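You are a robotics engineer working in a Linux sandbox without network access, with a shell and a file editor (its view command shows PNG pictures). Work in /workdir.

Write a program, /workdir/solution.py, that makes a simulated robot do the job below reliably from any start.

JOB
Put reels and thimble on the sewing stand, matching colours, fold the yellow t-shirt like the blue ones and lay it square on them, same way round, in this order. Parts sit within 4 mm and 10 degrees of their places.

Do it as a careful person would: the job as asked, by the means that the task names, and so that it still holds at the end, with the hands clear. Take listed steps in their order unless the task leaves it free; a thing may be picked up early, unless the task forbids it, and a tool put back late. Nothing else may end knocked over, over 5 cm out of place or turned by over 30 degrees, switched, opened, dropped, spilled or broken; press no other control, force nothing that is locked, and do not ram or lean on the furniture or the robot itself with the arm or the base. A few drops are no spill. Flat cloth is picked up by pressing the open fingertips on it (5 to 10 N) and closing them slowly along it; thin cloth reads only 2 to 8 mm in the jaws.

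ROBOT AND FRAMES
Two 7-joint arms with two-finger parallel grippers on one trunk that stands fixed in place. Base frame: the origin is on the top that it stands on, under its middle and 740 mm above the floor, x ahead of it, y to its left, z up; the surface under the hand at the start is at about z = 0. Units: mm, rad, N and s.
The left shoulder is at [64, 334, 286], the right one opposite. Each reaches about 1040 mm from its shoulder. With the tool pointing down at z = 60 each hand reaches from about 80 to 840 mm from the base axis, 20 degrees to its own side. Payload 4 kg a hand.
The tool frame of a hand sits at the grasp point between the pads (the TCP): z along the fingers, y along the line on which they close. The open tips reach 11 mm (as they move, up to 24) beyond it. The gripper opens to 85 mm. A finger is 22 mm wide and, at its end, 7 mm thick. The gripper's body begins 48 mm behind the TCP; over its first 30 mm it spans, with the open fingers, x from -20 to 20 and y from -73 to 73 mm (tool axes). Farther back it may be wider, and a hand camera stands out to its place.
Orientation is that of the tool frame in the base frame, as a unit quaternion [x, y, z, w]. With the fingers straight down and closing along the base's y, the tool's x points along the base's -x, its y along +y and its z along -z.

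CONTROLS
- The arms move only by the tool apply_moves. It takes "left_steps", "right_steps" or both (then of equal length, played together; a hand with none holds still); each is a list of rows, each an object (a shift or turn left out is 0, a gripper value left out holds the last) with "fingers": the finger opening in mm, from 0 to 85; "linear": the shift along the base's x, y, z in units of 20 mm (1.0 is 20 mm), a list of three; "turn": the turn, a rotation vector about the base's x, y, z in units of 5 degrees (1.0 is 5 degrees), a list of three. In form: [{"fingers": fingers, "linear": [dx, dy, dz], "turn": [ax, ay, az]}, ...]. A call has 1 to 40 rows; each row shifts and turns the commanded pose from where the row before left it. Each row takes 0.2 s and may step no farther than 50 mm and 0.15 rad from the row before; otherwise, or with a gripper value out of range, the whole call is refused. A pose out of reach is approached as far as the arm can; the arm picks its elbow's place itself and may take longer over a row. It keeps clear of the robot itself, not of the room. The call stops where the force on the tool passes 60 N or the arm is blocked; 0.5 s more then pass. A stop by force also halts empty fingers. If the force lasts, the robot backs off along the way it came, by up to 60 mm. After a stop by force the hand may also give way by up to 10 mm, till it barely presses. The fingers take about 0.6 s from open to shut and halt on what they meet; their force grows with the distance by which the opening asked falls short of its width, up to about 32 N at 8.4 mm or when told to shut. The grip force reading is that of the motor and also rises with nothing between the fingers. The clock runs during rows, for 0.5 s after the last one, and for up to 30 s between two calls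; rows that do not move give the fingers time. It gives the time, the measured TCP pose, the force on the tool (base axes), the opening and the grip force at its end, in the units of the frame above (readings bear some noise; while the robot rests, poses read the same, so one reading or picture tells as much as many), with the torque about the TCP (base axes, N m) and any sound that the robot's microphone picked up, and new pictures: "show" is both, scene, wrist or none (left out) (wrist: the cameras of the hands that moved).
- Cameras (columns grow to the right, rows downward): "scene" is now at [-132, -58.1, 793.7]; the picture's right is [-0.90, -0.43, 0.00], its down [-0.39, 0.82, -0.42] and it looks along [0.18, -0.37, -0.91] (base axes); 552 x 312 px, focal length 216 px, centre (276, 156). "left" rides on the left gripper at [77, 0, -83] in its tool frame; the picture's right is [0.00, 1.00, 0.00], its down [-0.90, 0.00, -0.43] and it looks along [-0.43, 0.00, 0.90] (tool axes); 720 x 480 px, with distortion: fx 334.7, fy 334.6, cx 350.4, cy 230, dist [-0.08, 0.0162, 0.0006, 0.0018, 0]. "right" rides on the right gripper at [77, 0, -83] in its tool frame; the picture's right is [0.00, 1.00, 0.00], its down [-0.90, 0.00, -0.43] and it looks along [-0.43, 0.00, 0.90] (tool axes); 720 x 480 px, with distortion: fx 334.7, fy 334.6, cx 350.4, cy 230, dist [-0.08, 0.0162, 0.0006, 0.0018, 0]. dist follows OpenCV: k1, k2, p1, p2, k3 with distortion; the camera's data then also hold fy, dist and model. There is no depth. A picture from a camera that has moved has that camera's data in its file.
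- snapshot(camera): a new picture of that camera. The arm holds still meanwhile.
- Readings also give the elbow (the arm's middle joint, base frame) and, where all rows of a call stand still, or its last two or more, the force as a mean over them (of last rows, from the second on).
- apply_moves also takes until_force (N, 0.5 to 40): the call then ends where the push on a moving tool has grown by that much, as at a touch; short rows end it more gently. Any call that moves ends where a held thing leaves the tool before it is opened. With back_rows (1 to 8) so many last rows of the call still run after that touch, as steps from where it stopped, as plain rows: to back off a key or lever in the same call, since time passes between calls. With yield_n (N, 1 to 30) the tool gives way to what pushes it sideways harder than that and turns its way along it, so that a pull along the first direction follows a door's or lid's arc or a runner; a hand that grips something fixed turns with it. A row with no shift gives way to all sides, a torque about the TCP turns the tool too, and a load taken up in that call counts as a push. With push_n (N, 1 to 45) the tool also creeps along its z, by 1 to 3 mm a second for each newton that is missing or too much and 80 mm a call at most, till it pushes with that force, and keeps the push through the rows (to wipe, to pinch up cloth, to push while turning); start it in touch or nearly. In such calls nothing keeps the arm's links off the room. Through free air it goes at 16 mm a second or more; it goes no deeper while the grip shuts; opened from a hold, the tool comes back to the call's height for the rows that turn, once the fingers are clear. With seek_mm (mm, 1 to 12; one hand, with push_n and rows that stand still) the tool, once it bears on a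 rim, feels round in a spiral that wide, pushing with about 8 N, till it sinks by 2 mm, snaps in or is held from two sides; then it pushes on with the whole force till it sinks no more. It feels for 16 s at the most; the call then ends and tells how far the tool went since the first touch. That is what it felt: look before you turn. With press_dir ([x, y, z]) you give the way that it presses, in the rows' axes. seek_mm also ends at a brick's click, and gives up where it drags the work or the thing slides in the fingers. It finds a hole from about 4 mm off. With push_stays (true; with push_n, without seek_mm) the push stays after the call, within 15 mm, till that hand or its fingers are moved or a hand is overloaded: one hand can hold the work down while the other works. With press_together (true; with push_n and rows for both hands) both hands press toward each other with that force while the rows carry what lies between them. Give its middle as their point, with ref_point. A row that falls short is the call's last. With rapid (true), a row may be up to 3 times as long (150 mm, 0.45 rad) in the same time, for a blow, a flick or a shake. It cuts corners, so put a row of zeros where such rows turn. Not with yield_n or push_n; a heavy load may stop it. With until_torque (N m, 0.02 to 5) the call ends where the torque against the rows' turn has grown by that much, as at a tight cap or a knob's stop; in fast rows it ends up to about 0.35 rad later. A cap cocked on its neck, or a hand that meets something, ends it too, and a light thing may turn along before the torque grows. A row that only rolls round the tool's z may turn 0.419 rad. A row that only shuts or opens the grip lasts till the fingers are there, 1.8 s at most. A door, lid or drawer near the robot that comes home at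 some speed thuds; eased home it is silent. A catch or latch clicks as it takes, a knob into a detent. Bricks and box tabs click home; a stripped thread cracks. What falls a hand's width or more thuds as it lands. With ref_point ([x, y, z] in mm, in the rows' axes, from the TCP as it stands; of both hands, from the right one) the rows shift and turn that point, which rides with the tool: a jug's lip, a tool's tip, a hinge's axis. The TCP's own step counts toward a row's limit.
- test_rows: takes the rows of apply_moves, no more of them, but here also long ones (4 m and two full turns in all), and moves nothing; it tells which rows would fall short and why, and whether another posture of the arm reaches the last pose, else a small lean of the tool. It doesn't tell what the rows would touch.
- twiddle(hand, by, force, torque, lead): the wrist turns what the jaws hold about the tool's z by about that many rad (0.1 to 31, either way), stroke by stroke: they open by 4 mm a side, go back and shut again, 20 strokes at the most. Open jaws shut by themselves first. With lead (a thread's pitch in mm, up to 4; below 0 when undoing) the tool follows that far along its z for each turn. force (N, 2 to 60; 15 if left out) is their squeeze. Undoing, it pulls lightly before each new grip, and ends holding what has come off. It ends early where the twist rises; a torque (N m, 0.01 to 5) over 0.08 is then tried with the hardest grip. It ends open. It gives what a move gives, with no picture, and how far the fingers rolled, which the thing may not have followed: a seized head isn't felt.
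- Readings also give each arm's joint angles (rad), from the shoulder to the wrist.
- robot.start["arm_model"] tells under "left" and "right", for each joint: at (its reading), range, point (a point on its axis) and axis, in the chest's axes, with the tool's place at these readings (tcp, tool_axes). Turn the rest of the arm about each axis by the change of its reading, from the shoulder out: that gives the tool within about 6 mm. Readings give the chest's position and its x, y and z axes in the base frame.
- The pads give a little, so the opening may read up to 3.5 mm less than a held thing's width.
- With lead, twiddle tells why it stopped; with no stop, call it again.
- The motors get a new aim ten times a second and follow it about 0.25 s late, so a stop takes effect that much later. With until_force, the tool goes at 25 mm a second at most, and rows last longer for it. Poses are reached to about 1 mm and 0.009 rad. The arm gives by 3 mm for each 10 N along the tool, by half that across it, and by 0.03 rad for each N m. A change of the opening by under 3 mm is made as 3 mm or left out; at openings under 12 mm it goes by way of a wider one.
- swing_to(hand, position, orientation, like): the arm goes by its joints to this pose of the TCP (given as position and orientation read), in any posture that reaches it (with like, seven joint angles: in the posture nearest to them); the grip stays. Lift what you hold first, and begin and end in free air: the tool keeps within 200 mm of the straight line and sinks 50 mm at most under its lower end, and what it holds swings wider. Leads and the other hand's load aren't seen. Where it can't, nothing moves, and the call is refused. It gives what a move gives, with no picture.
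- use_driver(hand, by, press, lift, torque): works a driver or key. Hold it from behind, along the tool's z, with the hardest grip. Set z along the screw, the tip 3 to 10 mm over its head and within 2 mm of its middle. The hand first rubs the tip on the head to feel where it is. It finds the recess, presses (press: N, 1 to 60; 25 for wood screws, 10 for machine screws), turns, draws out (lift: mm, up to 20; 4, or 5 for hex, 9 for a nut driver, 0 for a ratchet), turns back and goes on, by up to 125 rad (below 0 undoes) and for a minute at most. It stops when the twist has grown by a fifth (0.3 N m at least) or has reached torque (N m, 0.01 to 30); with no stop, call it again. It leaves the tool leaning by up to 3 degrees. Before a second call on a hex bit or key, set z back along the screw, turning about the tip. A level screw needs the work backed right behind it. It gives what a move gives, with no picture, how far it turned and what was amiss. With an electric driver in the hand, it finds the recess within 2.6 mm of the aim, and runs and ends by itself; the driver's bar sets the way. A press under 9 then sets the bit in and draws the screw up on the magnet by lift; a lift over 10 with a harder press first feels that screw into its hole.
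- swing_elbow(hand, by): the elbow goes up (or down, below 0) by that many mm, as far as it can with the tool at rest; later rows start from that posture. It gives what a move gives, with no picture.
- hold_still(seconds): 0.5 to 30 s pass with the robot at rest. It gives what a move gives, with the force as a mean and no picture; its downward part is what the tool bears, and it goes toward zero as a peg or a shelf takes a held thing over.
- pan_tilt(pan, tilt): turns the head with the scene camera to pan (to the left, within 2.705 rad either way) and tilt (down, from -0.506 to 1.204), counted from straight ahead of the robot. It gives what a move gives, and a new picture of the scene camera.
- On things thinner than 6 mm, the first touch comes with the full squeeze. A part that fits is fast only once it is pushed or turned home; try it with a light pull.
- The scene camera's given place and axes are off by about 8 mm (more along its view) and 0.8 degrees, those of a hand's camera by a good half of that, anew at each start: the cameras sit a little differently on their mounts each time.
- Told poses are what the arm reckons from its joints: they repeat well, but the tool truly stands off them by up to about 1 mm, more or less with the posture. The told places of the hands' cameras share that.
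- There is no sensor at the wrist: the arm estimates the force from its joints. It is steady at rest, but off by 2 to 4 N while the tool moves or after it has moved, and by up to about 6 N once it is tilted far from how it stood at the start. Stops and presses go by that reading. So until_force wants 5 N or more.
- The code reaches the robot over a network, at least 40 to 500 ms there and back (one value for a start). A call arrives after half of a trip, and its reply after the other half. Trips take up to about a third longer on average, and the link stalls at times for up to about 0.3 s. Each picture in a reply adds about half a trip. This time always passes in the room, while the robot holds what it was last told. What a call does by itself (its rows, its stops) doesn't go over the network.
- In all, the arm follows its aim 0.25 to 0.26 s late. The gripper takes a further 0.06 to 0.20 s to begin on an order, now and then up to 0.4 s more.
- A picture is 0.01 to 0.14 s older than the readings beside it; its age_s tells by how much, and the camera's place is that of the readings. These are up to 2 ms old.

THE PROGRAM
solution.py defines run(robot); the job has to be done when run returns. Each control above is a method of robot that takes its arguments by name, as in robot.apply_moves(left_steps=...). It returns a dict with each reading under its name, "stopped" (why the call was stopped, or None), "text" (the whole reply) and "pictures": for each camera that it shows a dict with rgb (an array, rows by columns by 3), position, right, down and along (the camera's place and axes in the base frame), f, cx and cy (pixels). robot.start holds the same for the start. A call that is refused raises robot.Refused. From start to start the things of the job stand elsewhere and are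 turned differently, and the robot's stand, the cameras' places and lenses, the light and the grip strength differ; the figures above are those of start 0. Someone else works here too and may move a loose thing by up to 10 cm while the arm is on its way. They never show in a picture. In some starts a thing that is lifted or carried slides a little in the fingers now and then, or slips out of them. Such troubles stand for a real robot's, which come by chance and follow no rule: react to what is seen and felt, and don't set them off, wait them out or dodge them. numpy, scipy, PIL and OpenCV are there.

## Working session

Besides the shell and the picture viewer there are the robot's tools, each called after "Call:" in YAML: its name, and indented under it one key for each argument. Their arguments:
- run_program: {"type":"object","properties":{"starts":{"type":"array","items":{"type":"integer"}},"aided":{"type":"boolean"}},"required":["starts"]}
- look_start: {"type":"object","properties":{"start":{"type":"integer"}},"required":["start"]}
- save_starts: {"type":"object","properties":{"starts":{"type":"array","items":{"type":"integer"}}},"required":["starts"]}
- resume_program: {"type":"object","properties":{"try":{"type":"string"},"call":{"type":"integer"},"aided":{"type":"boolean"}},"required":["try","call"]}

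Start 0 reads:
time_s: 0.0
left_position: [454.4, -72.1, 372.3]
left_orientation: [0.0, 1.0, 0.0, 0.0]
left_ft_force: [0.0, 0.0, 0.0]
left_ft_torque: [0.0, 0.0, 0.0]
left_grip_width: 85.2
left_grasp_force: 0.0
left_joint angles: [0.836, 0.648, 0.117, 0.73, -0.072, 1.768, 2.384]
left_elbow: [235.0, 144.8, 621.0]
right_position: [64.4, -801.7, 289.7]
right_orientation: [-0.001, 1.0, 0.001, -0.001]
right_ft_force: [0.0, 0.0, 0.0]
right_ft_torque: [0.0, 0.0, 0.0]
right_grip_width: 85.2
right_grasp_force: 0.0
right_joint angles: [-1.356, 0.41, 0.316, 1.408, -0.126, 1.344, -1.464]
right_elbow: [91.1, -497.0, 671.1]
chest position: [-0.1, -0.1, 285.7]
chest axes: [[1.0, 0.0, 0.0], [0.0, 1.0, 0.0], [0.0, 0.0, 1.0]]
head pan, tilt: [-1.122, 1.143]
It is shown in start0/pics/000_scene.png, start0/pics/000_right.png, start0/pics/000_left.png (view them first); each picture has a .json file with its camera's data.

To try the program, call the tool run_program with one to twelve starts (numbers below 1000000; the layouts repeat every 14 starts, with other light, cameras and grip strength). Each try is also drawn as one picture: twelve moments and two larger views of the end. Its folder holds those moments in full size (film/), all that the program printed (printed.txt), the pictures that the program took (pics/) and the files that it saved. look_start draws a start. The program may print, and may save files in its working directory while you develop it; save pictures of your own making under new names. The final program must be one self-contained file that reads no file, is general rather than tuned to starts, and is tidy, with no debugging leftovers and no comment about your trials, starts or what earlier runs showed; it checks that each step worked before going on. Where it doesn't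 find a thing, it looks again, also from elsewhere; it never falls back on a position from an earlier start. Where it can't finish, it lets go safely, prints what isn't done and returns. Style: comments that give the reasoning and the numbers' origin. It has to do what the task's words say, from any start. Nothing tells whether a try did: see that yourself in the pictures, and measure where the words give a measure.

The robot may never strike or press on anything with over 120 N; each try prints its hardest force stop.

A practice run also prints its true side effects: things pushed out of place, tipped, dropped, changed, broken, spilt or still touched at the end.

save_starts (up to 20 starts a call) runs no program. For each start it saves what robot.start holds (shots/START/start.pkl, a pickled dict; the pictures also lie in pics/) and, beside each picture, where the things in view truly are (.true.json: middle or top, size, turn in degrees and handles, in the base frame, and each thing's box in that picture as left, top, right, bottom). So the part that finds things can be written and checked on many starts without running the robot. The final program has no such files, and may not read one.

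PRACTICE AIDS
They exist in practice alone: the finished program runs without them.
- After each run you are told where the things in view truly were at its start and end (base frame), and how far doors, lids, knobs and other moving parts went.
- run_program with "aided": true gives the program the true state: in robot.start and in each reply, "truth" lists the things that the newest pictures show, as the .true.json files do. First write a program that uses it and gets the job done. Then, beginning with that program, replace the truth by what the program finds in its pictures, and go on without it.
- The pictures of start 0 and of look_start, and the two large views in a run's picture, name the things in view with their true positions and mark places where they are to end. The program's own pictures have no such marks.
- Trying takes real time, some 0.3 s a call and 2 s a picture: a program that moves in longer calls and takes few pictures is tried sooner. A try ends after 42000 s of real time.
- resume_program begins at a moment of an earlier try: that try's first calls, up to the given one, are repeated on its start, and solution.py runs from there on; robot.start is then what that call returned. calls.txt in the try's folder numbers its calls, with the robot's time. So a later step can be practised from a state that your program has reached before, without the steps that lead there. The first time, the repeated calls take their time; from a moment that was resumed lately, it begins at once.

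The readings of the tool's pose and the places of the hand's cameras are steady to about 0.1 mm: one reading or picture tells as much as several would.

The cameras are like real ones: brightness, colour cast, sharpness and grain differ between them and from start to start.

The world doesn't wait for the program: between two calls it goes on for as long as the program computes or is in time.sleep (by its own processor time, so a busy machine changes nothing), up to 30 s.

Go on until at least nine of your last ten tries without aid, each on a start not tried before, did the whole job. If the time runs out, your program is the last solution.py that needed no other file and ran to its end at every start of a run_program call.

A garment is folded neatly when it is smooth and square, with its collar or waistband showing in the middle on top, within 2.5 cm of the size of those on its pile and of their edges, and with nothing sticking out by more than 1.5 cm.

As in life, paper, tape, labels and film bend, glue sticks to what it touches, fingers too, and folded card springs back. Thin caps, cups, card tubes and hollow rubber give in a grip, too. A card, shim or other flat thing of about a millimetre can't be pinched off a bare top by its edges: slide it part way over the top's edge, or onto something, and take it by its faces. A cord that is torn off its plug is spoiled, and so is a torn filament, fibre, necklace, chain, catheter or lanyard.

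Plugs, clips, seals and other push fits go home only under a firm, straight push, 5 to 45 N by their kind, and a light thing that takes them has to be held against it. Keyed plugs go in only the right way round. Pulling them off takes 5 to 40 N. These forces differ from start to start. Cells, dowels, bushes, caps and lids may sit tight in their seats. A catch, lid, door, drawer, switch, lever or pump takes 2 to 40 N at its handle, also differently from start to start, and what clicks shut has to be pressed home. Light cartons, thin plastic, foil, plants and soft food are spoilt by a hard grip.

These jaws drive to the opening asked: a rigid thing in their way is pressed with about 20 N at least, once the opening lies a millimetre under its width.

```bash
cd /workdir && ls -laR . | head -50 && cat start0/pics/*.json; nproc; free -g; python3 -V
```

```text
.:
total 16
drwxr-xr-x  4 agent agent 4096 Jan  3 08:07 .
drwxr-xr-x 22 root  root  4096 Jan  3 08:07 ..
drwxr-xr-x  2 agent agent 4096 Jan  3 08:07 pics
drwxr-xr-x  3 agent agent 4096 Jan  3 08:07 start0

./pics:
total 8
drwxr-xr-x 2 agent agent 4096 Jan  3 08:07 .
drwxr-xr-x 4 agent agent 4096 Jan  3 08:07 ..

./start0:
total 12
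drwxr-xr-x 3 agent agent 4096 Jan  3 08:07 .
drwxr-xr-x 4 agent agent 4096 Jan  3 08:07 ..
drwxr-xr-x 2 agent agent 4096 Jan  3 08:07 pics

./start0/pics:
total 1180
drwxr-xr-x 2 agent agent   4096 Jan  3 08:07 .
drwxr-xr-x 3 agent agent   4096 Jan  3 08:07 ..
-rw-r--r-- 1 agent agent    268 Jan  1  1970 000_left.json
-rw-r--r-- 1 agent agent 461607 Jan  1  1970 000_left.png
-rw-r--r-- 1 agent agent    267 Jan  1  1970 000_right.json
-rw-r--r-- 1 agent agent 490444 Jan  1  1970 000_right.png
-rw-r--r-- 1 agent agent    196 Jan  1  1970 000_scene.json
-rw-r--r-- 1 agent agent 231059 Jan  1  1970 000_scene.png
{"position": [376.9, -72.5, 455.4], "right": [0.0004, 1.0, 0.0003], "down": [0.9026, -0.0005, 0.4304], "along": [0.4304, 0.0002, -0.9026], "f": 334.7, "cx": 350.4, "cy": 230.0, "fy": 334.6, "dist": [-0.08, 0.0162, 0.0006, 0.0018, 0], "model": "radial", "age_s": 0.032}{"position": [-12.4, -802.1, 372.3], "right": [-0.0021, 1.0, 0.0013], "down": [0.9036, 0.0013, 0.4285], "along": [0.4285, 0.002, -0.9036], "f": 334.7, "cx": 350.4, "cy": 230.0, "fy": 334.6, "dist": [-0.08, 0.0162, 0.0006, 0.0018, 0], "model": "radial", "age_s": 0.05}{"position": [-132.0, -58.1, 793.7], "right": [-0.901, -0.4338, 0.0], "down": [-0.3947, 0.8197, -0.4152], "along": [0.1801, -0.3741, -0.9097], "f": 216.2, "cx": 276.0, "cy": 156.0, "age_s": 0.026}2
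               total        used        free      shared  buff/cache   available
Mem:               3           0           3           0           0           3
Swap:              0           0           0
Python 3.13.15
```

View /workdir/start0/pics/000_scene.png

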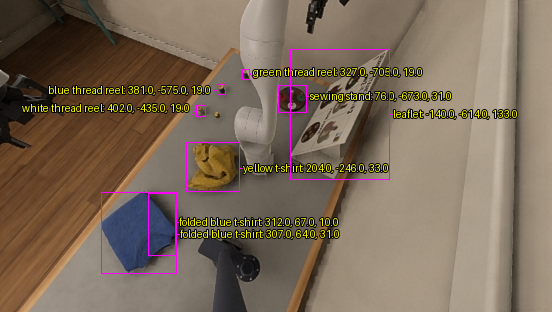

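View /workdir/start0/pics/000_right.png

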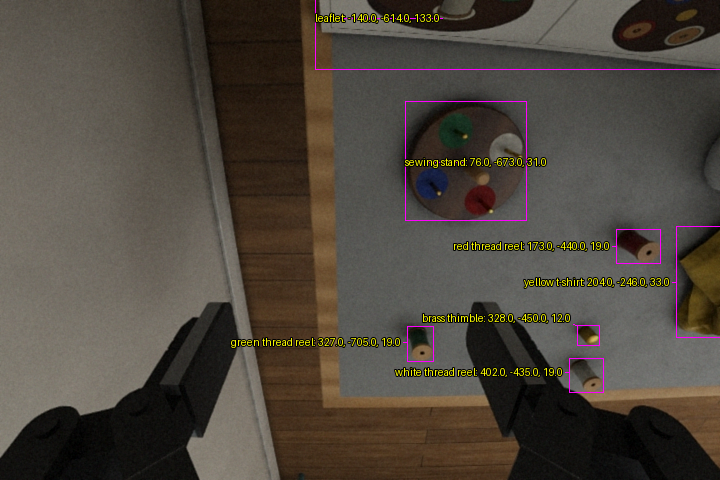

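View /workdir/start0/pics/000_left.png

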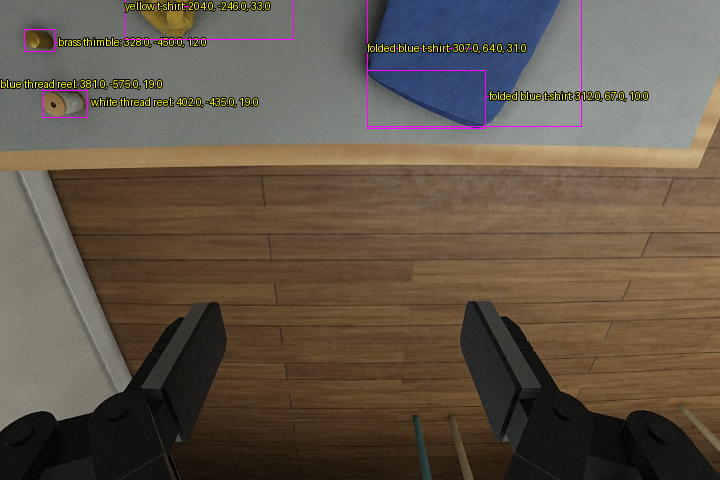

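Call:
save_starts:
  starts: [0,1,2,3,4,5,6,7,8,9,10,11,12,13]

```text
shots/0: start.pkl, pics/000_scene.true.json, pics/000_right.true.json, pics/000_left.true.json
shots/1: start.pkl, pics/000_scene.true.json, pics/000_right.true.json, pics/000_left.true.json
shots/2: start.pkl, pics/000_scene.true.json, pics/000_right.true.json, pics/000_left.true.json
shots/3: start.pkl, pics/000_scene.true.json, pics/000_right.true.json, pics/000_left.true.json
shots/4: start.pkl, pics/000_scene.true.json, pics/000_right.true.json, pics/000_left.true.json
shots/5: start.pkl, pics/000_scene.true.json, pics/000_right.true.json, pics/000_left.true.json
shots/6: start.pkl, pics/000_scene.true.json, pics/000_right.true.json, pics/000_left.true.json
shots/7: start.pkl, pics/000_scene.true.json, pics/000_right.true.json, pics/000_left.true.json
shots/8: start.pkl, pics/000_scene.true.json, pics/000_right.true.json, pics/000_left.true.json
shots/9: start.pkl, pics/000_scene.true.json, pics/000_right.true.json, pics/000_left.true.json
shots/10: start.pkl, pics/000_scene.true.json, pics/000_right.true.json, pics/000_left.true.json
shots/11: start.pkl, pics/000_scene.true.json, pics/000_right.true.json, pics/000_left.true.json
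shots/12: start.pkl, pics/000_scene.true.json, pics/000_right.true.json, pics/000_left.true.json
shots/13: start.pkl, pics/000_scene.true.json, pics/000_right.true.json, pics/000_left.true.json
```

Call:
look_start:
  start: 1

```text
time_s: 0.0
left_position: [542.9, -16.8, 291.9]
left_orientation: [0.0, 1.0, 0.001, -0.001]
left_ft_force: [0.0, 0.0, 0.0]
left_ft_torque: [0.0, 0.0, 0.0]
left_grip_width: 85.2
left_grasp_force: 0.1
left_joint angles: [0.539, 0.742, -0.213, 0.829, 0.143, 1.585, 2.447]
left_elbow: [305.9, 189.0, 597.0]
right_position: [169.1, -662.6, 347.5]
right_orientation: [0.0, 1.0, 0.0, 0.0]
right_ft_force: [0.0, 0.0, 0.0]
right_ft_torque: [0.0, 0.0, 0.0]
right_grip_width: 85.2
right_grasp_force: 0.0
right_joint angles: [-0.979, 0.089, 0.309, 1.637, -0.026, 1.419, -1.85]
right_elbow: [77.1, -365.9, 705.1]
chest position: [0.1, 0.0, 285.7]
chest axes: [[1.0, 0.0, 0.0], [0.0, 1.0, 0.0], [0.0, 0.0, 1.0]]
head pan, tilt: [-0.616, 0.927]
pictures: runs/002_start1/pics/000_scene.png, runs/002_start1/pics/000_right.png, runs/002_start1/pics/000_left.png
```

```bash
cd /workdir && ls shots/0 shots/0/pics && cat shots/0/pics/000_scene.true.json; echo; cat shots/0/pics/000_right.true.json; echo; python3 -c "
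import pickle
d=pickle.load(open('shots/0/start.pkl','rb'))
for k,v in d.items():
    if k!='pictures': print(k,':',v)
print({k:list(v.keys()) for k,v in d['pictures'].items()})
"; pip list 2>/dev/null
```

```text
shots/0:
pics
start.pkl

shots/0/pics:
000_left.json
000_left.png
000_left.true.json
000_right.json
000_right.png
000_right.true.json
000_scene.json
000_scene.png
000_scene.true.json
{"time_s": 0.0, "things": [{"name": "sewing stand", "centre": [76.0, -673.0, 31.0], "size": [134.0, 134.0, 62.0], "yaw": 161.0, "tilt": 0, "foot_top_z": [0.0, 62.0], "box": [278, 85, 306, 112]}, {"name": "green thread reel", "centre": [327.0, -705.0, 19.0], "size": [28.0, 28.0, 38.0], "yaw": -4.0, "tilt": 0, "foot_top_z": [0.0, 38.0], "box": [242, 69, 249, 79]}, {"name": "blue thread reel", "centre": [381.0, -575.0, 19.0], "size": [28.0, 28.0, 38.0], "yaw": -59.0, "tilt": 0, "foot_top_z": [0.0, 38.0], "box": [217, 84, 225, 94]}, {"name": "red thread reel", "centre": [173.0, -440.0, 19.0], "size": [28.0, 28.0, 38.0], "yaw": -121.0, "tilt": 0, "foot_top_z": [0.0, 38.0]}, {"name": "white thread reel", "centre": [402.0, -435.0, 19.0], "size": [28.0, 28.0, 38.0], "yaw": -100.0, "tilt": 0, "foot_top_z": [0.0, 38.0], "box": [196, 105, 205, 116]}, {"name": "brass thimble", "centre": [328.0, -450.0, 12.0], "size": [20.0, 20.0, 23.0], "yaw": 49.0, "tilt": 0, "foot_top_z": [0.0, 23.0]}, {"name": "yellow t-shirt", "centre": [204.0, -246.0, 33.0], "corners": [[114.0, -214.0, 44.0], [203.0, -356.0, 8.0], [327.0, -294.0, 2.0], [267.0, -133.0, 3.0]], "top_z": 107.0, "own_corners": [[182.0, -308.0, 2.0], [208.0, -286.0, 1.0], [206.0, -171.0, 1.0], [208.0, -329.0, 1.0]], "lies_open": 0.21, "neck": [159.0, -279.0, 30.0], "box": [186, 142, 239, 191]}, {"name": "leaflet", "centre": [-140.0, -614.0, 133.0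], "size": [420.0, 193.0, 265.0], "yaw": 87.0, "tilt": 0, "foot_top_z": [0.0, 265.0], "box": [290, 49, 389, 179]}, {"name": "folded blue t-shirt", "centre": [307.0, 64.0, 31.0], "size": [189.0, 229.0, 21.0], "yaw": 69.0, "tilt": 0, "foot_top_z": [21.0, 42.0], "box": [101, 192, 176, 273]}, {"name": "folded blue t-shirt", "centre": [312.0, 67.0, 10.0], "size": [189.0, 229.0, 21.0], "yaw": 66.0, "tilt": 0, "foot_top_z": [-2.0, 22.0], "box": [148, 193, 175, 255]}]}
{"time_s": 0.0, "things": [{"name": "sewing stand", "centre": [76.0, -673.0, 31.0], "size": [134.0, 134.0, 62.0], "yaw": 161.0, "tilt": 0, "foot_top_z": [0.0, 62.0], "box": [405, 101, 526, 220]}, {"name": "green thread reel", "centre": [327.0, -705.0, 19.0], "size": [28.0, 28.0, 38.0], "yaw": -4.0, "tilt": 0, "foot_top_z": [0.0, 38.0], "box": [407, 326, 433, 361]}, {"name": "blue thread reel", "centre": [381.0, -575.0, 19.0], "size": [28.0, 28.0, 38.0], "yaw": -59.0, "tilt": 0, "foot_top_z": [0.0, 38.0]}, {"name": "red thread reel", "centre": [173.0, -440.0, 19.0], "size": [28.0, 28.0, 38.0], "yaw": -121.0, "tilt": 0, "foot_top_z": [0.0, 38.0], "box": [616, 229, 660, 263]}, {"name": "white thread reel", "centre": [402.0, -435.0, 19.0], "size": [28.0, 28.0, 38.0], "yaw": -100.0, "tilt": 0, "foot_top_z": [0.0, 38.0], "box": [569, 358, 603, 392]}, {"name": "brass thimble", "centre": [328.0, -450.0, 12.0], "size": [20.0, 20.0, 23.0], "yaw": 49.0, "tilt": 0, "foot_top_z": [0.0, 23.0], "box": [577, 325, 599, 345]}, {"name": "yellow t-shirt", "centre": [204.0, -246.0, 33.0], "corners": [[114.0, -214.0, 44.0], [203.0, -356.0, 8.0], [327.0, -294.0, 2.0], [267.0, -133.0, 3.0]], "top_z": 107.0, "own_corners": [[182.0, -308.0, 2.0], [208.0, -286.0, 1.0], [206.0, -171.0, 1.0], [208.0, -329.0, 1.0]], "lies_open": 0.21, "neck":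 [159.0, -279.0, 30.0], "box": [676, 226, 733, 337]}, {"name": "leaflet", "centre": [-140.0, -614.0, 133.0], "size": [420.0, 193.0, 265.0], "yaw": 87.0, "tilt": 0, "foot_top_z": [0.0, 265.0], "box": [315, -34, 729, 69]}, {"name": "folded blue t-shirt", "centre": [307.0, 64.0, 31.0], "size": [189.0, 229.0, 21.0], "yaw": 69.0, "tilt": 0, "foot_top_z": [21.0, 42.0]}, {"name": "folded blue t-shirt", "centre": [312.0, 67.0, 10.0], "size": [189.0, 229.0, 21.0], "yaw": 66.0, "tilt": 0, "foot_top_z": [-2.0, 22.0]}]}
stopped : None
text : time_s: 0.0
left_position: [454.4, -72.1, 372.3]
left_orientation: [0.0, 1.0, 0.0, 0.0]
left_ft_force: [0.0, 0.0, 0.0]
left_ft_torque: [0.0, 0.0, 0.0]
left_grip_width: 85.2
left_grasp_force: 0.0
left_joint angles: [0.836, 0.648, 0.117, 0.73, -0.072, 1.768, 2.384]
left_elbow: [235.0, 144.8, 621.0]
right_position: [64.4, -801.7, 289.7]
right_orientation: [-0.001, 1.0, 0.001, -0.001]
right_ft_force: [0.0, 0.0, 0.0]
right_ft_torque: [0.0, 0.0, 0.0]
right_grip_width: 85.2
right_grasp_force: 0.0
right_joint angles: [-1.356, 0.41, 0.316, 1.408, -0.126, 1.344, -1.464]
right_elbow: [91.1, -497.0, 671.1]
chest position: [-0.1, -0.1, 285.7]
chest axes: [[1.0, 0.0, 0.0], [0.0, 1.0, 0.0], [0.0, 0.0, 1.0]]
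head pan, tilt: [-1.122, 1.143]
time_s : 0.0
left_position : [454.4, -72.1, 372.3]
left_orientation : [0.0, 1.0, 0.0, 0.0]
left_ft_force : [0.0, 0.0, 0.0]
left_ft_torque : [0.0, 0.0, 0.0]
left_grip_width : 85.2
left_grasp_force : 0.0
left_joint angles : [0.836, 0.648, 0.117, 0.73, -0.072, 1.768, 2.384]
left_elbow : [235.0, 144.8, 621.0]
right_position : [64.4, -801.7, 289.7]
right_orientation : [-0.001, 1.0, 0.001, -0.001]
right_ft_force : [0.0, 0.0, 0.0]
right_ft_torque : [0.0, 0.0, 0.0]
right_grip_width : 85.2
right_grasp_force : 0.0
right_joint angles : [-1.356, 0.41, 0.316, 1.408, -0.126, 1.344, -1.464]
right_elbow : [91.1, -497.0, 671.1]
chest position : [-0.1, -0.1, 285.7]
chest axes : [[1.0, 0.0, 0.0], [0.0, 1.0, 0.0], [0.0, 0.0, 1.0]]
head pan, tilt : [-1.122, 1.143]
arm_model : {'left': {'at': [0.83671, 0.64839, 0.11659, 0.72867, -0.07138, 1.76732, 2.38377], 'range': [[-3.05433, 3.05433], [-2.19911, 2.19911], [-3.05433, 3.05433], [0.03491, 2.53073], [-3.05433, 3.05433], [-2.04204, 2.04204], [-3.05433, 3.05433]], 'point': [[60.0, 330.0, -128.3], [64.0, 333.6, 0.0], [153.8, 243.5, 167.7], [234.6, 144.5, 335.0], [378.8, -0.6, 375.2], [454.2, -72.2, 395.9], [454.1, -72.3, 228.4]], 'axis': [[0.0, 0.0, -1.0], [0.7425, 0.6699, 0.0], [0.4045, -0.4484, 0.7971], [0.6754, 0.7341, 0.0702], [0.7124, -0.6741, 0.1952], [0.6872, 0.7264, 0.0002], [0.0001, 0.0002, -1.0]], 'slides': [False, False, False, False, False, False, False], 'tcp': [454.1, -72.2, 86.4], 'tool_axes': [[-1.0, -0.0001, -0.0001], [-0.0001, 1.0, 0.0002], [0.0001, 0.0002, -1.0]]}, 'right': {'at': [-1.35577, 0.4105, 0.31556, 1.40848, -0.12531, 1.34355, -1.46398], 'range': [[-3.05433, 3.05433], [-2.19911, 2.19911], [-3.05433, 3.05433], [0.03491, 2.53073], [-3.05433, 3.05433], [-2.04204, 2.04204], [-3.05433, 3.05433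]], 'point': [[60.0, -330.0, -128.3], [54.7, -331.1, 0.0], [66.4, -414.5, 192.9], [90.6, -497.0, 385.1], [75.7, -699.4, 337.1], [65.1, -802.1, 313.2], [64.9, -801.9, 145.7]], 'axis': [[0.0, 0.0, 1.0], [0.977, 0.2133, 0.0], [-0.0851, 0.3899, -0.9169], [0.9895, -0.0752, -0.1238], [0.1019, 0.9688, 0.2261], [0.9946, -0.1041, -0.0022], [0.0021, -0.001, 1.0]], 'slides': [False, False, False, False, False, False, False], 'tcp': [64.6, -801.8, 3.7], 'tool_axes': [[-1.0, -0.0025, 0.0021], [-0.0025, 1.0, 0.001], [-0.0021, 0.001, -1.0]]}}
{'scene': ['position', 'right', 'down', 'along', 'f', 'cx', 'cy', 'age_s', 'rgb'], 'right': ['position', 'right', 'down', 'along', 'f', 'cx', 'cy', 'fy', 'dist', 'model', 'age_s', 'rgb'], 'left': ['position', 'right', 'down', 'along', 'f', 'cx', 'cy', 'fy', 'dist', 'model', 'age_s', 'rgb']}
```

```bash
cd /workdir && python3 -c "
import pickle,json,glob
import numpy as np, cv2
ims=[]
for s in range(14):
    d=pickle.load(open(f'shots/{s}/start.pkl','rb'))
    print('START',s,d['left_position'],d['right_position'])
    seen={}
    for f in glob.glob(f'shots/{s}/pics/*.true.json'):
        j=json.load(open(f))
        L=j if isinstance(j,list) else j.get('things',j)
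        for t in L:
            t=dict(t); t.pop('box',None)
            seen[json.dumps(t)]=1
    for k in sorted(seen): print('  ',k)
    im=d['pictures']['scene']['rgb'].copy()
    cv2.putText(im,str(s),(5,25),0,1,(255,255,0),2)
    ims.append(im)
ims+= [np.zeros_like(ims[0])]
cv2.imwrite('pics/all_scene.png',np.vstack([np.hstack(ims[i*3:i*3+3]) for i in range(5)])[...,::-1])
"
```

```text
START 0 [454.4, -72.1, 372.3] [64.4, -801.7, 289.7]
   {"name": "blue thread reel", "centre": [381.0, -575.0, 19.0], "size": [28.0, 28.0, 38.0], "yaw": -59.0, "tilt": 0, "foot_top_z": [0.0, 38.0]}
   {"name": "brass thimble", "centre": [328.0, -450.0, 12.0], "size": [20.0, 20.0, 23.0], "yaw": 49.0, "tilt": 0, "foot_top_z": [0.0, 23.0]}
   {"name": "folded blue t-shirt", "centre": [307.0, 64.0, 31.0], "size": [189.0, 229.0, 21.0], "yaw": 69.0, "tilt": 0, "foot_top_z": [21.0, 42.0]}
   {"name": "folded blue t-shirt", "centre": [312.0, 67.0, 10.0], "size": [189.0, 229.0, 21.0], "yaw": 66.0, "tilt": 0, "foot_top_z": [-2.0, 22.0]}
   {"name": "green thread reel", "centre": [327.0, -705.0, 19.0], "size": [28.0, 28.0, 38.0], "yaw": -4.0, "tilt": 0, "foot_top_z": [0.0, 38.0]}
   {"name": "leaflet", "centre": [-140.0, -614.0, 133.0], "size": [420.0, 193.0, 265.0], "yaw": 87.0, "tilt": 0, "foot_top_z": [0.0, 265.0]}
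   {"name": "red thread reel", "centre": [173.0, -440.0, 19.0], "size": [28.0, 28.0, 38.0], "yaw": -121.0, "tilt": 0, "foot_top_z": [0.0, 38.0]}
   {"name": "sewing stand", "centre": [76.0, -673.0, 31.0], "size": [134.0, 134.0, 62.0], "yaw": 161.0, "tilt": 0, "foot_top_z": [0.0, 62.0]}
   {"name": "white thread reel", "centre": [402.0, -435.0, 19.0], "size": [28.0, 28.0, 38.0], "yaw": -100.0, "tilt": 0, "foot_top_z": [0.0, 38.0]}
   {"name": "yellow t-shirt", "centre": [204.0, -246.0, 33.0], "corners": [[114.0, -214.0, 44.0], [203.0, -356.0, 8.0], [327.0, -294.0, 2.0], [267.0, -133.0, 3.0]], "top_z": 107.0, "own_corners": [[182.0, -308.0, 2.0], [208.0, -286.0, 1.0], [206.0, -171.0, 1.0], [208.0, -329.0, 1.0]], "lies_open": 0.21, "neck": [159.0, -279.0, 30.0]}
START 1 [542.9, -16.8, 291.9] [169.1, -662.6, 347.5]
   {"name": "blue thread reel", "centre": [315.0, -786.0, 19.0], "size": [28.0, 28.0, 38.0], "yaw": 93.0, "tilt": 0, "foot_top_z": [0.0, 38.0]}
   {"name": "brass thimble", "centre": [478.0, -621.0, 12.0], "size": [20.0, 20.0, 23.0], "yaw": 67.0, "tilt": 0, "foot_top_z": [0.0, 23.0]}
   {"name": "folded blue t-shirt", "centre": [317.0, 47.0, 31.0], "size": [189.0, 229.0, 21.0], "yaw": 82.0, "tilt": 0, "foot_top_z": [21.0, 42.0]}
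   {"name": "folded blue t-shirt", "centre": [319.0, 61.0, 10.0], "size": [189.0, 229.0, 21.0], "yaw": 80.0, "tilt": 0, "foot_top_z": [-2.0, 22.0]}
   {"name": "green thread reel", "centre": [447.0, -422.0, 19.0], "size": [28.0, 28.0, 38.0], "yaw": 62.0, "tilt": 0, "foot_top_z": [0.0, 38.0]}
   {"name": "leaflet", "centre": [-80.0, -657.0, 133.0], "size": [420.0, 193.0, 265.0], "yaw": 88.0, "tilt": 0, "foot_top_z": [0.0, 265.0]}
   {"name": "red thread reel", "centre": [443.0, -778.0, 19.0], "size": [28.0, 28.0, 38.0], "yaw": 87.0, "tilt": 0, "foot_top_z": [0.0, 38.0]}
   {"name": "sewing stand", "centre": [282.0, -581.0, 31.0], "size": [134.0, 134.0, 62.0], "yaw": -64.0, "tilt": 0, "foot_top_z": [0.0, 62.0]}
   {"name": "white thread reel", "centre": [356.0, -716.0, 19.0], "size": [28.0, 28.0, 38.0], "yaw": -21.0, "tilt": 0, "foot_top_z": [0.0, 38.0]}
   {"name": "yellow t-shirt", "centre": [345.0, -308.0, 33.0], "corners": [[249.0, -298.0, 44.0], [369.0, -416.0, 8.0], [475.0, -328.0, 2.0], [380.0, -184.0, 3.0]], "top_z": 107.0, "own_corners": [[338.0, -374.0, 2.0], [358.0, -347.0, 1.0], [329.0, -235.0, 1.0], [368.0, -388.0, 1.0]], "lies_open": 0.21, "neck": [308.0, -351.0, 30.0]}
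START 2 [543.2, -6.9, 293.0] [206.9, -782.0, 279.4]
   {"name": "blue thread reel", "centre": [310.0, -438.0, 19.0], "size": [28.0, 28.0, 38.0], "yaw": -79.0, "tilt": 0, "foot_top_z": [0.0, 38.0]}
   {"name": "brass thimble", "centre": [314.0, -604.0, 12.0], "size": [20.0, 20.0, 23.0], "yaw": 59.0, "tilt": 0, "foot_top_z": [0.0, 23.0]}
   {"name": "folded blue t-shirt", "centre": [279.0, 71.0, 10.0], "size": [189.0, 229.0, 21.0], "yaw": 102.0, "tilt": 0, "foot_top_z": [-2.0, 22.0]}
   {"name": "folded blue t-shirt", "centre": [282.0, 69.0, 31.0], "size": [189.0, 229.0, 21.0], "yaw": 105.0, "tilt": 0, "foot_top_z": [21.0, 42.0]}
   {"name": "green thread reel", "centre": [256.0, -412.0, 19.0], "size": [28.0, 28.0, 38.0], "yaw": -67.0, "tilt": 0, "foot_top_z": [0.0, 38.0]}
   {"name": "leaflet", "centre": [-61.0, -624.0, 133.0], "size": [420.0, 193.0, 265.0], "yaw": 98.0, "tilt": 0, "foot_top_z": [0.0, 265.0]}
   {"name": "red thread reel", "centre": [265.0, -666.0, 19.0], "size": [28.0, 28.0, 38.0], "yaw": 176.0, "tilt": 0, "foot_top_z": [0.0, 38.0]}
   {"name": "sewing stand", "centre": [153.0, -624.0, 31.0], "size": [134.0, 134.0, 62.0], "yaw": 89.0, "tilt": 0, "foot_top_z": [0.0, 62.0]}
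   {"name": "white thread reel", "centre": [407.0, -468.0, 19.0], "size": [28.0, 28.0, 38.0], "yaw": -24.0, "tilt": 0, "foot_top_z": [0.0, 38.0]}
   {"name": "yellow t-shirt", "centre": [270.0, -225.0, 33.0], "corners": [[175.0, -241.0, 44.0], [322.0, -323.0, 8.0], [401.0, -210.0, 2.0], [271.0, -96.0, 3.0]], "top_z": 107.0, "own_corners": [[281.0, -291.0, 2.0], [293.0, -260.0, 1.0], [236.0, -159.0, 1.0], [314.0, -296.0, 1.0]], "lies_open": 0.21, "neck": [246.0, -276.0, 30.0]}
START 3 [456.0, -57.9, 371.8] [168.7, -662.9, 332.4]
   {"name": "blue thread reel", "centre": [420.0, -492.0, 19.0], "size": [28.0, 28.0, 38.0], "yaw": -7.0, "tilt": 0, "foot_top_z": [0.0, 38.0]}
   {"name": "brass thimble", "centre": [238.0, -359.0, 12.0], "size": [20.0, 20.0, 23.0], "yaw": 71.0, "tilt": 0, "foot_top_z": [0.0, 23.0]}
   {"name": "folded blue t-shirt", "centre": [231.0, -18.0, 31.0], "size": [189.0, 229.0, 21.0], "yaw": 84.0, "tilt": 0, "foot_top_z": [21.0, 42.0]}
   {"name": "folded blue t-shirt", "centre": [234.0, -4.0, 10.0], "size": [189.0, 229.0, 21.0], "yaw": 81.0, "tilt": 0, "foot_top_z": [-2.0, 22.0]}
   {"name": "green thread reel", "centre": [411.0, -551.0, 19.0], "size": [28.0, 28.0, 38.0], "yaw": -38.0, "tilt": 0, "foot_top_z": [0.0, 38.0]}
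   {"name": "leaflet", "centre": [-73.0, -654.0, 133.0], "size": [420.0, 193.0, 265.0], "yaw": 88.0, "tilt": 0, "foot_top_z": [0.0, 265.0]}
   {"name": "red thread reel", "centre": [402.0, -640.0, 19.0], "size": [28.0, 28.0, 38.0], "yaw": 117.0, "tilt": 0, "foot_top_z": [0.0, 38.0]}
   {"name": "sewing stand", "centre": [186.0, -593.0, 31.0], "size": [134.0, 134.0, 62.0], "yaw": 161.0, "tilt": 0, "foot_top_z": [0.0, 62.0]}
   {"name": "white thread reel", "centre": [457.0, -701.0, 19.0], "size": [28.0, 28.0, 38.0], "yaw": -160.0, "tilt": 0, "foot_top_z": [0.0, 38.0]}
   {"name": "yellow t-shirt", "centre": [249.0, -243.0, 33.0], "corners": [[156.0, -269.0, 44.0], [311.0, -334.0, 8.0], [377.0, -213.0, 2.0], [236.0, -115.0, 3.0]], "top_z": 107.0, "own_corners": [[267.0, -307.0, 2.0], [275.0, -275.0, 1.0], [208.0, -181.0, 1.0], [300.0, -309.0, 1.0]], "lies_open": 0.21, "neck": [230.0, -296.0, 30.0]}
START 4 [458.8, -28.5, 372.0] [372.5, -504.3, 344.2]
   {"name": "blue thread reel", "centre": [462.0, -573.0, 19.0], "size": [28.0, 28.0, 38.0], "yaw": -153.0, "tilt": 0, "foot_top_z": [0.0, 38.0]}
   {"name": "brass thimble", "centre": [469.0, -623.0, 12.0], "size": [20.0, 20.0, 23.0], "yaw": -167.0, "tilt": 0, "foot_top_z": [0.0, 23.0]}
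   {"name": "folded blue t-shirt", "centre": [256.0, -22.0, 31.0], "size": [189.0, 229.0, 21.0], "yaw": 75.0, "tilt": 0, "foot_top_z": [21.0, 42.0]}
   {"name": "folded blue t-shirt", "centre": [260.0, -13.0, 10.0], "size": [189.0, 229.0, 21.0], "yaw": 73.0, "tilt": 0, "foot_top_z": [-2.0, 22.0]}
   {"name": "green thread reel", "centre": [428.0, -780.0, 19.0], "size": [28.0, 28.0, 38.0], "yaw": -75.0, "tilt": 0, "foot_top_z": [0.0, 38.0]}
   {"name": "red thread reel", "centre": [416.0, -446.0, 19.0], "size": [28.0, 28.0, 38.0], "yaw": -2.0, "tilt": 0, "foot_top_z": [0.0, 38.0]}
   {"name": "sewing stand", "centre": [262.0, -586.0, 31.0], "size": [134.0, 134.0, 62.0], "yaw": 39.0, "tilt": 0, "foot_top_z": [0.0, 62.0]}
   {"name": "white thread reel", "centre": [402.0, -691.0, 19.0], "size": [28.0, 28.0, 38.0], "yaw": 153.0, "tilt": 0, "foot_top_z": [0.0, 38.0]}
   {"name": "yellow t-shirt", "centre": [242.0, -334.0, 33.0], "corners": [[151.0, -365.0, 44.0], [310.0, -421.0, 8.0], [368.0, -296.0, 2.0], [221.0, -207.0, 3.0]], "top_z": 107.0, "own_corners": [[264.0, -397.0, 2.0], [270.0, -364.0, 1.0], [197.0, -275.0, 1.0], [297.0, -397.0, 1.0]], "lies_open": 0.21, "neck": [227.0, -388.0, 30.0]}
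START 5 [542.3, 25.8, 283.8] [509.1, -421.8, 279.9]
   {"name": "blue thread reel", "centre": [330.0, -48.0, 19.0], "size": [28.0, 28.0, 38.0], "yaw": 27.0, "tilt": 0, "foot_top_z": [0.0, 38.0]}
   {"name": "brass thimble", "centre": [144.0, -7.0, 12.0], "size": [20.0, 20.0, 23.0], "yaw": 124.0, "tilt": 0, "foot_top_z": [0.0, 23.0]}
   {"name": "green thread reel", "centre": [209.0, -147.0, 19.0], "size": [28.0, 28.0, 38.0], "yaw": -60.0, "tilt": 0, "foot_top_z": [0.0, 38.0]}
   {"name": "red thread reel", "centre": [212.0, -241.0, 19.0], "size": [28.0, 28.0, 38.0], "yaw": -175.0, "tilt": 0, "foot_top_z": [0.0, 38.0]}
   {"name": "sewing stand", "centre": [53.0, -158.0, 31.0], "size": [134.0, 134.0, 62.0], "yaw": -50.0, "tilt": 0, "foot_top_z": [0.0, 62.0]}
   {"name": "white thread reel", "centre": [293.0, -303.0, 19.0], "size": [28.0, 28.0, 38.0], "yaw": 9.0, "tilt": 0, "foot_top_z": [0.0, 38.0]}
   {"name": "yellow t-shirt", "centre": [219.0, 161.0, 33.0], "corners": [[123.0, 169.0, 44.0], [246.0, 54.0, 8.0], [350.0, 145.0, 2.0], [251.0, 286.0, 3.0]], "top_z": 107.0, "own_corners": [[214.0, 95.0, 2.0], [233.0, 122.0, 1.0], [202.0, 234.0, 1.0], [245.0, 82.0, 1.0]], "lies_open": 0.21, "neck": [183.0, 117.0, 30.0]}
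START 6 [458.8, -27.9, 372.5] [208.9, -781.6, 281.1]
   {"name": "blue thread reel", "centre": [405.0, -803.0, 19.0], "size": [28.0, 28.0, 38.0], "yaw": 98.0, "tilt": 0, "foot_top_z": [0.0, 38.0]}
   {"name": "brass thimble", "centre": [423.0, -656.0, 12.0], "size": [20.0, 20.0, 23.0], "yaw": 15.0, "tilt": 0, "foot_top_z": [0.0, 23.0]}
   {"name": "folded blue t-shirt", "centre": [247.0, 104.0, 31.0], "size": [189.0, 229.0, 21.0], "yaw": 57.0, "tilt": 0, "foot_top_z": [21.0, 42.0]}
   {"name": "folded blue t-shirt", "centre": [255.0, 106.0, 10.0], "size": [189.0, 229.0, 21.0], "yaw": 55.0, "tilt": 0, "foot_top_z": [-2.0, 22.0]}
   {"name": "green thread reel", "centre": [304.0, -800.0, 19.0], "size": [28.0, 28.0, 38.0], "yaw": 168.0, "tilt": 0, "foot_top_z": [0.0, 38.0]}
   {"name": "leaflet", "centre": [-24.0, -612.0, 133.0], "size": [420.0, 193.0, 265.0], "yaw": 81.0, "tilt": 0, "foot_top_z": [0.0, 265.0]}
   {"name": "red thread reel", "centre": [409.0, -597.0, 19.0], "size": [28.0, 28.0, 38.0], "yaw": 83.0, "tilt": 0, "foot_top_z": [0.0, 38.0]}
   {"name": "sewing stand", "centre": [286.0, -639.0, 31.0], "size": [134.0, 134.0, 62.0], "yaw": -7.0, "tilt": 0, "foot_top_z": [0.0, 62.0]}
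   {"name": "white thread reel", "centre": [456.0, -529.0, 19.0], "size": [28.0, 28.0, 38.0], "yaw": -166.0, "tilt": 0, "foot_top_z": [0.0, 38.0]}
   {"name": "yellow t-shirt", "centre": [310.0, -330.0, 33.0], "corners": [[216.0, -349.0, 44.0], [365.0, -426.0, 8.0], [440.0, -310.0, 2.0], [307.0, -201.0, 3.0]], "top_z": 107.0, "own_corners": [[323.0, -395.0, 2.0], [333.0, -363.0, 1.0], [273.0, -265.0, 1.0], [356.0, -399.0, 1.0]], "lies_open": 0.21, "neck": [287.0, -381.0, 30.0]}
START 7 [64.4, 801.3, 306.3] [373.7, 43.6, 329.5]
   {"name": "blue thread reel", "centre": [68.0, 632.0, 19.0], "size": [28.0, 28.0, 38.0], "yaw": -85.0, "tilt": 0, "foot_top_z": [0.0, 38.0]}
   {"name": "brass thimble", "centre": [-30.0, 475.0, 12.0], "size": [20.0, 20.0, 23.0], "yaw": 154.0, "tilt": 0, "foot_top_z": [0.0, 23.0]}
   {"name": "folded blue t-shirt", "centre": [242.0, -75.0, 31.0], "size": [189.0, 229.0, 21.0], "yaw": -76.0, "tilt": 0, "foot_top_z": [21.0, 42.0]}
   {"name": "folded blue t-shirt", "centre": [244.0, -77.0, 10.0], "size": [189.0, 229.0, 21.0], "yaw": -79.0, "tilt": 0, "foot_top_z": [-2.0, 22.0]}
   {"name": "green thread reel", "centre": [201.0, 473.0, 19.0], "size": [28.0, 28.0, 38.0], "yaw": -126.0, "tilt": 0, "foot_top_z": [0.0, 38.0]}
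   {"name": "red thread reel", "centre": [151.0, 578.0, 19.0], "size": [28.0, 28.0, 38.0], "yaw": -63.0, "tilt": 0, "foot_top_z": [0.0, 38.0]}
   {"name": "sewing stand", "centre": [204.0, 707.0, 31.0], "size": [134.0, 134.0, 62.0], "yaw": 178.0, "tilt": 0, "foot_top_z": [0.0, 62.0]}
   {"name": "white thread reel", "centre": [90.0, 708.0, 19.0], "size": [28.0, 28.0, 38.0], "yaw": -43.0, "tilt": 0, "foot_top_z": [0.0, 38.0]}
   {"name": "yellow t-shirt", "centre": [145.0, 168.0, 33.0], "corners": [[239.0, 149.0, 44.0], [130.0, 277.0, 8.0], [17.0, 199.0, 2.0], [99.0, 47.0, 3.0]], "top_z": 107.0, "own_corners": [[158.0, 233.0, 2.0], [136.0, 208.0, 1.0], [154.0, 93.0, 1.0], [129.0, 249.0, 1.0]], "lies_open": 0.21, "neck": [185.0, 207.0, 30.0]}
START 8 [459.3, -19.2, 372.2] [207.9, -781.7, 271.0]
   {"name": "blue thread reel", "centre": [247.0, -568.0, 19.0], "size": [28.0, 28.0, 38.0], "yaw": 169.0, "tilt": 0, "foot_top_z": [0.0, 38.0]}
   {"name": "brass thimble", "centre": [391.0, -542.0, 12.0], "size": [20.0, 20.0, 23.0], "yaw": -123.0, "tilt": 0, "foot_top_z": [0.0, 23.0]}
   {"name": "folded blue t-shirt", "centre": [221.0, 66.0, 31.0], "size": [189.0, 229.0, 21.0], "yaw": 76.0, "tilt": 0, "foot_top_z": [21.0, 42.0]}
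   {"name": "folded blue t-shirt", "centre": [225.0, 75.0, 10.0], "size": [189.0, 229.0, 21.0], "yaw": 73.0, "tilt": 0, "foot_top_z": [-2.0, 22.0]}
   {"name": "green thread reel", "centre": [279.0, -743.0, 19.0], "size": [28.0, 28.0, 38.0], "yaw": -140.0, "tilt": 0, "foot_top_z": [0.0, 38.0]}
   {"name": "red thread reel", "centre": [344.0, -604.0, 19.0], "size": [28.0, 28.0, 38.0], "yaw": 172.0, "tilt": 0, "foot_top_z": [0.0, 38.0]}
   {"name": "sewing stand", "centre": [43.0, -689.0, 31.0], "size": [134.0, 134.0, 62.0], "yaw": 105.0, "tilt": 0, "foot_top_z": [0.0, 62.0]}
   {"name": "white thread reel", "centre": [298.0, -667.0, 19.0], "size": [28.0, 28.0, 38.0], "yaw": -40.0, "tilt": 0, "foot_top_z": [0.0, 38.0]}
   {"name": "yellow t-shirt", "centre": [231.0, -303.0, 33.0], "corners": [[137.0, -326.0, 44.0], [290.0, -396.0, 8.0], [360.0, -276.0, 2.0], [221.0, -174.0, 3.0]], "top_z": 107.0, "own_corners": [[247.0, -367.0, 2.0], [256.0, -335.0, 1.0], [191.0, -240.0, 1.0], [280.0, -370.0, 1.0]], "lies_open": 0.21, "neck": [211.0, -356.0, 30.0]}
START 9 [458.2, -35.9, 371.6] [208.2, -781.8, 280.1]
   {"name": "blue thread reel", "centre": [355.0, -482.0, 19.0], "size": [28.0, 28.0, 38.0], "yaw": 116.0, "tilt": 0, "foot_top_z": [0.0, 38.0]}
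   {"name": "brass thimble", "centre": [485.0, -548.0, 12.0], "size": [20.0, 20.0, 23.0], "yaw": -42.0, "tilt": 0, "foot_top_z": [0.0, 23.0]}
   {"name": "folded blue t-shirt", "centre": [330.0, -2.0, 31.0], "size": [189.0, 229.0, 21.0], "yaw": 69.0, "tilt": 0, "foot_top_z": [21.0, 42.0]}
   {"name": "folded blue t-shirt", "centre": [336.0, 1.0, 10.0], "size": [189.0, 229.0, 21.0], "yaw": 66.0, "tilt": 0, "foot_top_z": [-2.0, 22.0]}
   {"name": "green thread reel", "centre": [297.0, -531.0, 19.0], "size": [28.0, 28.0, 38.0], "yaw": 175.0, "tilt": 0, "foot_top_z": [0.0, 38.0]}
   {"name": "leaflet", "centre": [-82.0, -668.0, 133.0], "size": [420.0, 193.0, 265.0], "yaw": 90.0, "tilt": 0, "foot_top_z": [0.0, 265.0]}
   {"name": "red thread reel", "centre": [406.0, -682.0, 19.0], "size": [28.0, 28.0, 38.0], "yaw": 169.0, "tilt": 0, "foot_top_z": [0.0, 38.0]}
   {"name": "sewing stand", "centre": [121.0, -562.0, 31.0], "size": [134.0, 134.0, 62.0], "yaw": 94.0, "tilt": 0, "foot_top_z": [0.0, 62.0]}
   {"name": "white thread reel", "centre": [397.0, -800.0, 19.0], "size": [28.0, 28.0, 38.0], "yaw": 21.0, "tilt": 0, "foot_top_z": [0.0, 38.0]}
   {"name": "yellow t-shirt", "centre": [354.0, -326.0, 33.0], "corners": [[259.0, -341.0, 44.0], [405.0, -424.0, 8.0], [485.0, -312.0, 2.0], [356.0, -197.0, 3.0]], "top_z": 107.0, "own_corners": [[364.0, -392.0, 2.0], [376.0, -361.0, 1.0], [321.0, -260.0, 1.0], [397.0, -398.0, 1.0]], "lies_open": 0.21, "neck": [329.0, -377.0, 31.0]}
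START 10 [459.3, 6.4, 371.5] [510.0, -427.3, 277.8]
   {"name": "blue thread reel", "centre": [221.0, -69.0, 19.0], "size": [28.0, 28.0, 38.0], "yaw": -158.0, "tilt": 0, "foot_top_z": [0.0, 38.0]}
   {"name": "green thread reel", "centre": [281.0, -194.0, 19.0], "size": [28.0, 28.0, 38.0], "yaw": -172.0, "tilt": 0, "foot_top_z": [0.0, 38.0]}
   {"name": "red thread reel", "centre": [326.0, -99.0, 19.0], "size": [28.0, 28.0, 38.0], "yaw": 149.0, "tilt": 0, "foot_top_z": [0.0, 38.0]}
   {"name": "sewing stand", "centre": [0.0, -161.0, 31.0], "size": [134.0, 134.0, 62.0], "yaw": -16.0, "tilt": 0, "foot_top_z": [0.0, 62.0]}
   {"name": "white thread reel", "centre": [200.0, -220.0, 19.0], "size": [28.0, 28.0, 38.0], "yaw": 93.0, "tilt": 0, "foot_top_z": [0.0, 38.0]}
   {"name": "yellow t-shirt", "centre": [201.0, 144.0, 33.0], "corners": [[109.0, 115.0, 44.0], [267.0, 56.0, 8.0], [327.0, 180.0, 2.0], [182.0, 272.0, 3.0]], "top_z": 107.0, "own_corners": [[221.0, 81.0, 2.0], [228.0, 114.0, 1.0], [157.0, 205.0, 1.0], [254.0, 81.0, 1.0]], "lies_open": 0.21, "neck": [184.0, 90.0, 30.0]}
START 11 [459.3, -18.7, 372.3] [70.0, -805.3, 308.5]
   {"name": "blue thread reel", "centre": [342.0, -648.0, 19.0], "size": [28.0, 28.0, 38.0], "yaw": -122.0, "tilt": 0, "foot_top_z": [0.0, 38.0]}
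   {"name": "brass thimble", "centre": [268.0, -712.0, 12.0], "size": [20.0, 20.0, 23.0], "yaw": -122.0, "tilt": 0, "foot_top_z": [0.0, 23.0]}
   {"name": "folded blue t-shirt", "centre": [200.0, 92.0, 31.0], "size": [189.0, 229.0, 21.0], "yaw": 95.0, "tilt": 0, "foot_top_z": [21.0, 42.0]}
   {"name": "green thread reel", "centre": [203.0, -631.0, 19.0], "size": [28.0, 28.0, 38.0], "yaw": 12.0, "tilt": 0, "foot_top_z": [0.0, 38.0]}
   {"name": "leaflet", "centre": [-221.0, -606.0, 133.0], "size": [420.0, 193.0, 265.0], "yaw": 89.0, "tilt": 0, "foot_top_z": [0.0, 265.0]}
   {"name": "red thread reel", "centre": [292.0, -544.0, 19.0], "size": [28.0, 28.0, 38.0], "yaw": 81.0, "tilt": 0, "foot_top_z": [0.0, 38.0]}
   {"name": "sewing stand", "centre": [48.0, -580.0, 31.0], "size": [134.0, 134.0, 62.0], "yaw": 123.0, "tilt": 0, "foot_top_z": [0.0, 62.0]}
   {"name": "white thread reel", "centre": [325.0, -398.0, 19.0], "size": [28.0, 28.0, 38.0], "yaw": 80.0, "tilt": 0, "foot_top_z": [0.0, 38.0]}
   {"name": "yellow t-shirt", "centre": [142.0, -153.0, 33.0], "corners": [[48.0, -134.0, 44.0], [157.0, -262.0, 8.0], [270.0, -184.0, 2.0], [188.0, -32.0, 3.0]], "top_z": 107.0, "own_corners": [[130.0, -218.0, 2.0], [151.0, -193.0, 1.0], [133.0, -79.0, 1.0], [158.0, -234.0, 1.0]], "lies_open": 0.2, "neck": [102.0, -192.0, 31.0]}
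START 12 [537.8, -77.8, 293.7] [206.8, -781.0, 307.8]
   {"name": "blue thread reel", "centre": [402.0, -806.0, 19.0], "size": [28.0, 28.0, 38.0], "yaw": 110.0, "tilt": 0, "foot_top_z": [0.0, 38.0]}
   {"name": "brass thimble", "centre": [426.0, -447.0, 12.0], "size": [20.0, 20.0, 23.0], "yaw": -107.0, "tilt": 0, "foot_top_z": [0.0, 23.0]}
   {"name": "folded blue t-shirt", "centre": [219.0, 54.0, 10.0], "size": [189.0, 229.0, 21.0], "yaw": 121.0, "tilt": 0, "foot_top_z": [-2.0, 22.0]}
   {"name": "folded blue t-shirt", "centre": [222.0, 43.0, 31.0], "size": [189.0, 229.0, 21.0], "yaw": 123.0, "tilt": 0, "foot_top_z": [21.0, 42.0]}
   {"name": "green thread reel", "centre": [381.0, -561.0, 19.0], "size": [28.0, 28.0, 38.0], "yaw": 84.0, "tilt": 0, "foot_top_z": [0.0, 38.0]}
   {"name": "leaflet", "centre": [-32.0, -609.0, 133.0], "size": [420.0, 193.0, 265.0], "yaw": 87.0, "tilt": 0, "foot_top_z": [0.0, 265.0]}
   {"name": "red thread reel", "centre": [430.0, -678.0, 19.0], "size": [28.0, 28.0, 38.0], "yaw": 91.0, "tilt": 0, "foot_top_z": [0.0, 38.0]}
   {"name": "sewing stand", "centre": [170.0, -626.0, 31.0], "size": [134.0, 134.0, 62.0], "yaw": 168.0, "tilt": 0, "foot_top_z": [0.0, 62.0]}
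   {"name": "white thread reel", "centre": [322.0, -534.0, 19.0], "size": [28.0, 28.0, 38.0], "yaw": -66.0, "tilt": 0, "foot_top_z": [0.0, 38.0]}
   {"name": "yellow t-shirt", "centre": [256.0, -331.0, 33.0], "corners": [[167.0, -367.0, 45.0], [328.0, -414.0, 8.0], [380.0, -286.0, 2.0], [228.0, -205.0, 3.0]], "top_z": 107.0, "own_corners": [[281.0, -392.0, 2.0], [285.0, -359.0, 1.0], [208.0, -274.0, 1.0], [314.0, -390.0, 1.0]], "lies_open": 0.21, "neck": [244.0, -386.0, 31.0]}
START 13 [456.6, -49.6, 373.0] [372.8, -521.9, 352.5]
   {"name": "blue thread reel", "centre": [497.0, -673.0, 19.0], "size": [28.0, 28.0, 38.0], "yaw": -74.0, "tilt": 0, "foot_top_z": [0.0, 38.0]}
   {"name": "brass thimble", "centre": [453.0, -632.0, 12.0], "size": [20.0, 20.0, 23.0], "yaw": -95.0, "tilt": 0, "foot_top_z": [0.0, 23.0]}
   {"name": "folded blue t-shirt", "centre": [316.0, -3.0, 31.0], "size": [189.0, 229.0, 21.0], "yaw": 76.0, "tilt": 0, "foot_top_z": [21.0, 42.0]}
   {"name": "folded blue t-shirt", "centre": [320.0, 6.0, 10.0], "size": [189.0, 229.0, 21.0], "yaw": 73.0, "tilt": 0, "foot_top_z": [-2.0, 22.0]}
   {"name": "green thread reel", "centre": [440.0, -459.0, 19.0], "size": [28.0, 28.0, 38.0], "yaw": -105.0, "tilt": 0, "foot_top_z": [0.0, 38.0]}
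   {"name": "red thread reel", "centre": [270.0, -578.0, 19.0], "size": [28.0, 28.0, 38.0], "yaw": -141.0, "tilt": 0, "foot_top_z": [0.0, 38.0]}
   {"name": "sewing stand", "centre": [124.0, -625.0, 31.0], "size": [134.0, 134.0, 62.0], "yaw": 120.0, "tilt": 0, "foot_top_z": [0.0, 62.0]}
   {"name": "white thread reel", "centre": [355.0, -400.0, 19.0], "size": [28.0, 28.0, 38.0], "yaw": 82.0, "tilt": 0, "foot_top_z": [0.0, 38.0]}
   {"name": "yellow t-shirt", "centre": [230.0, -243.0, 33.0], "corners": [[142.0, -205.0, 45.0], [221.0, -353.0, 8.0], [349.0, -300.0, 2.0], [301.0, -135.0, 3.0]], "top_z": 107.0, "own_corners": [[204.0, -304.0, 2.0], [231.0, -284.0, 1.0], [237.0, -169.0, 1.0], [229.0, -326.0, 1.0]], "lies_open": 0.21, "neck": [182.0, -273.0, 31.0]}
```

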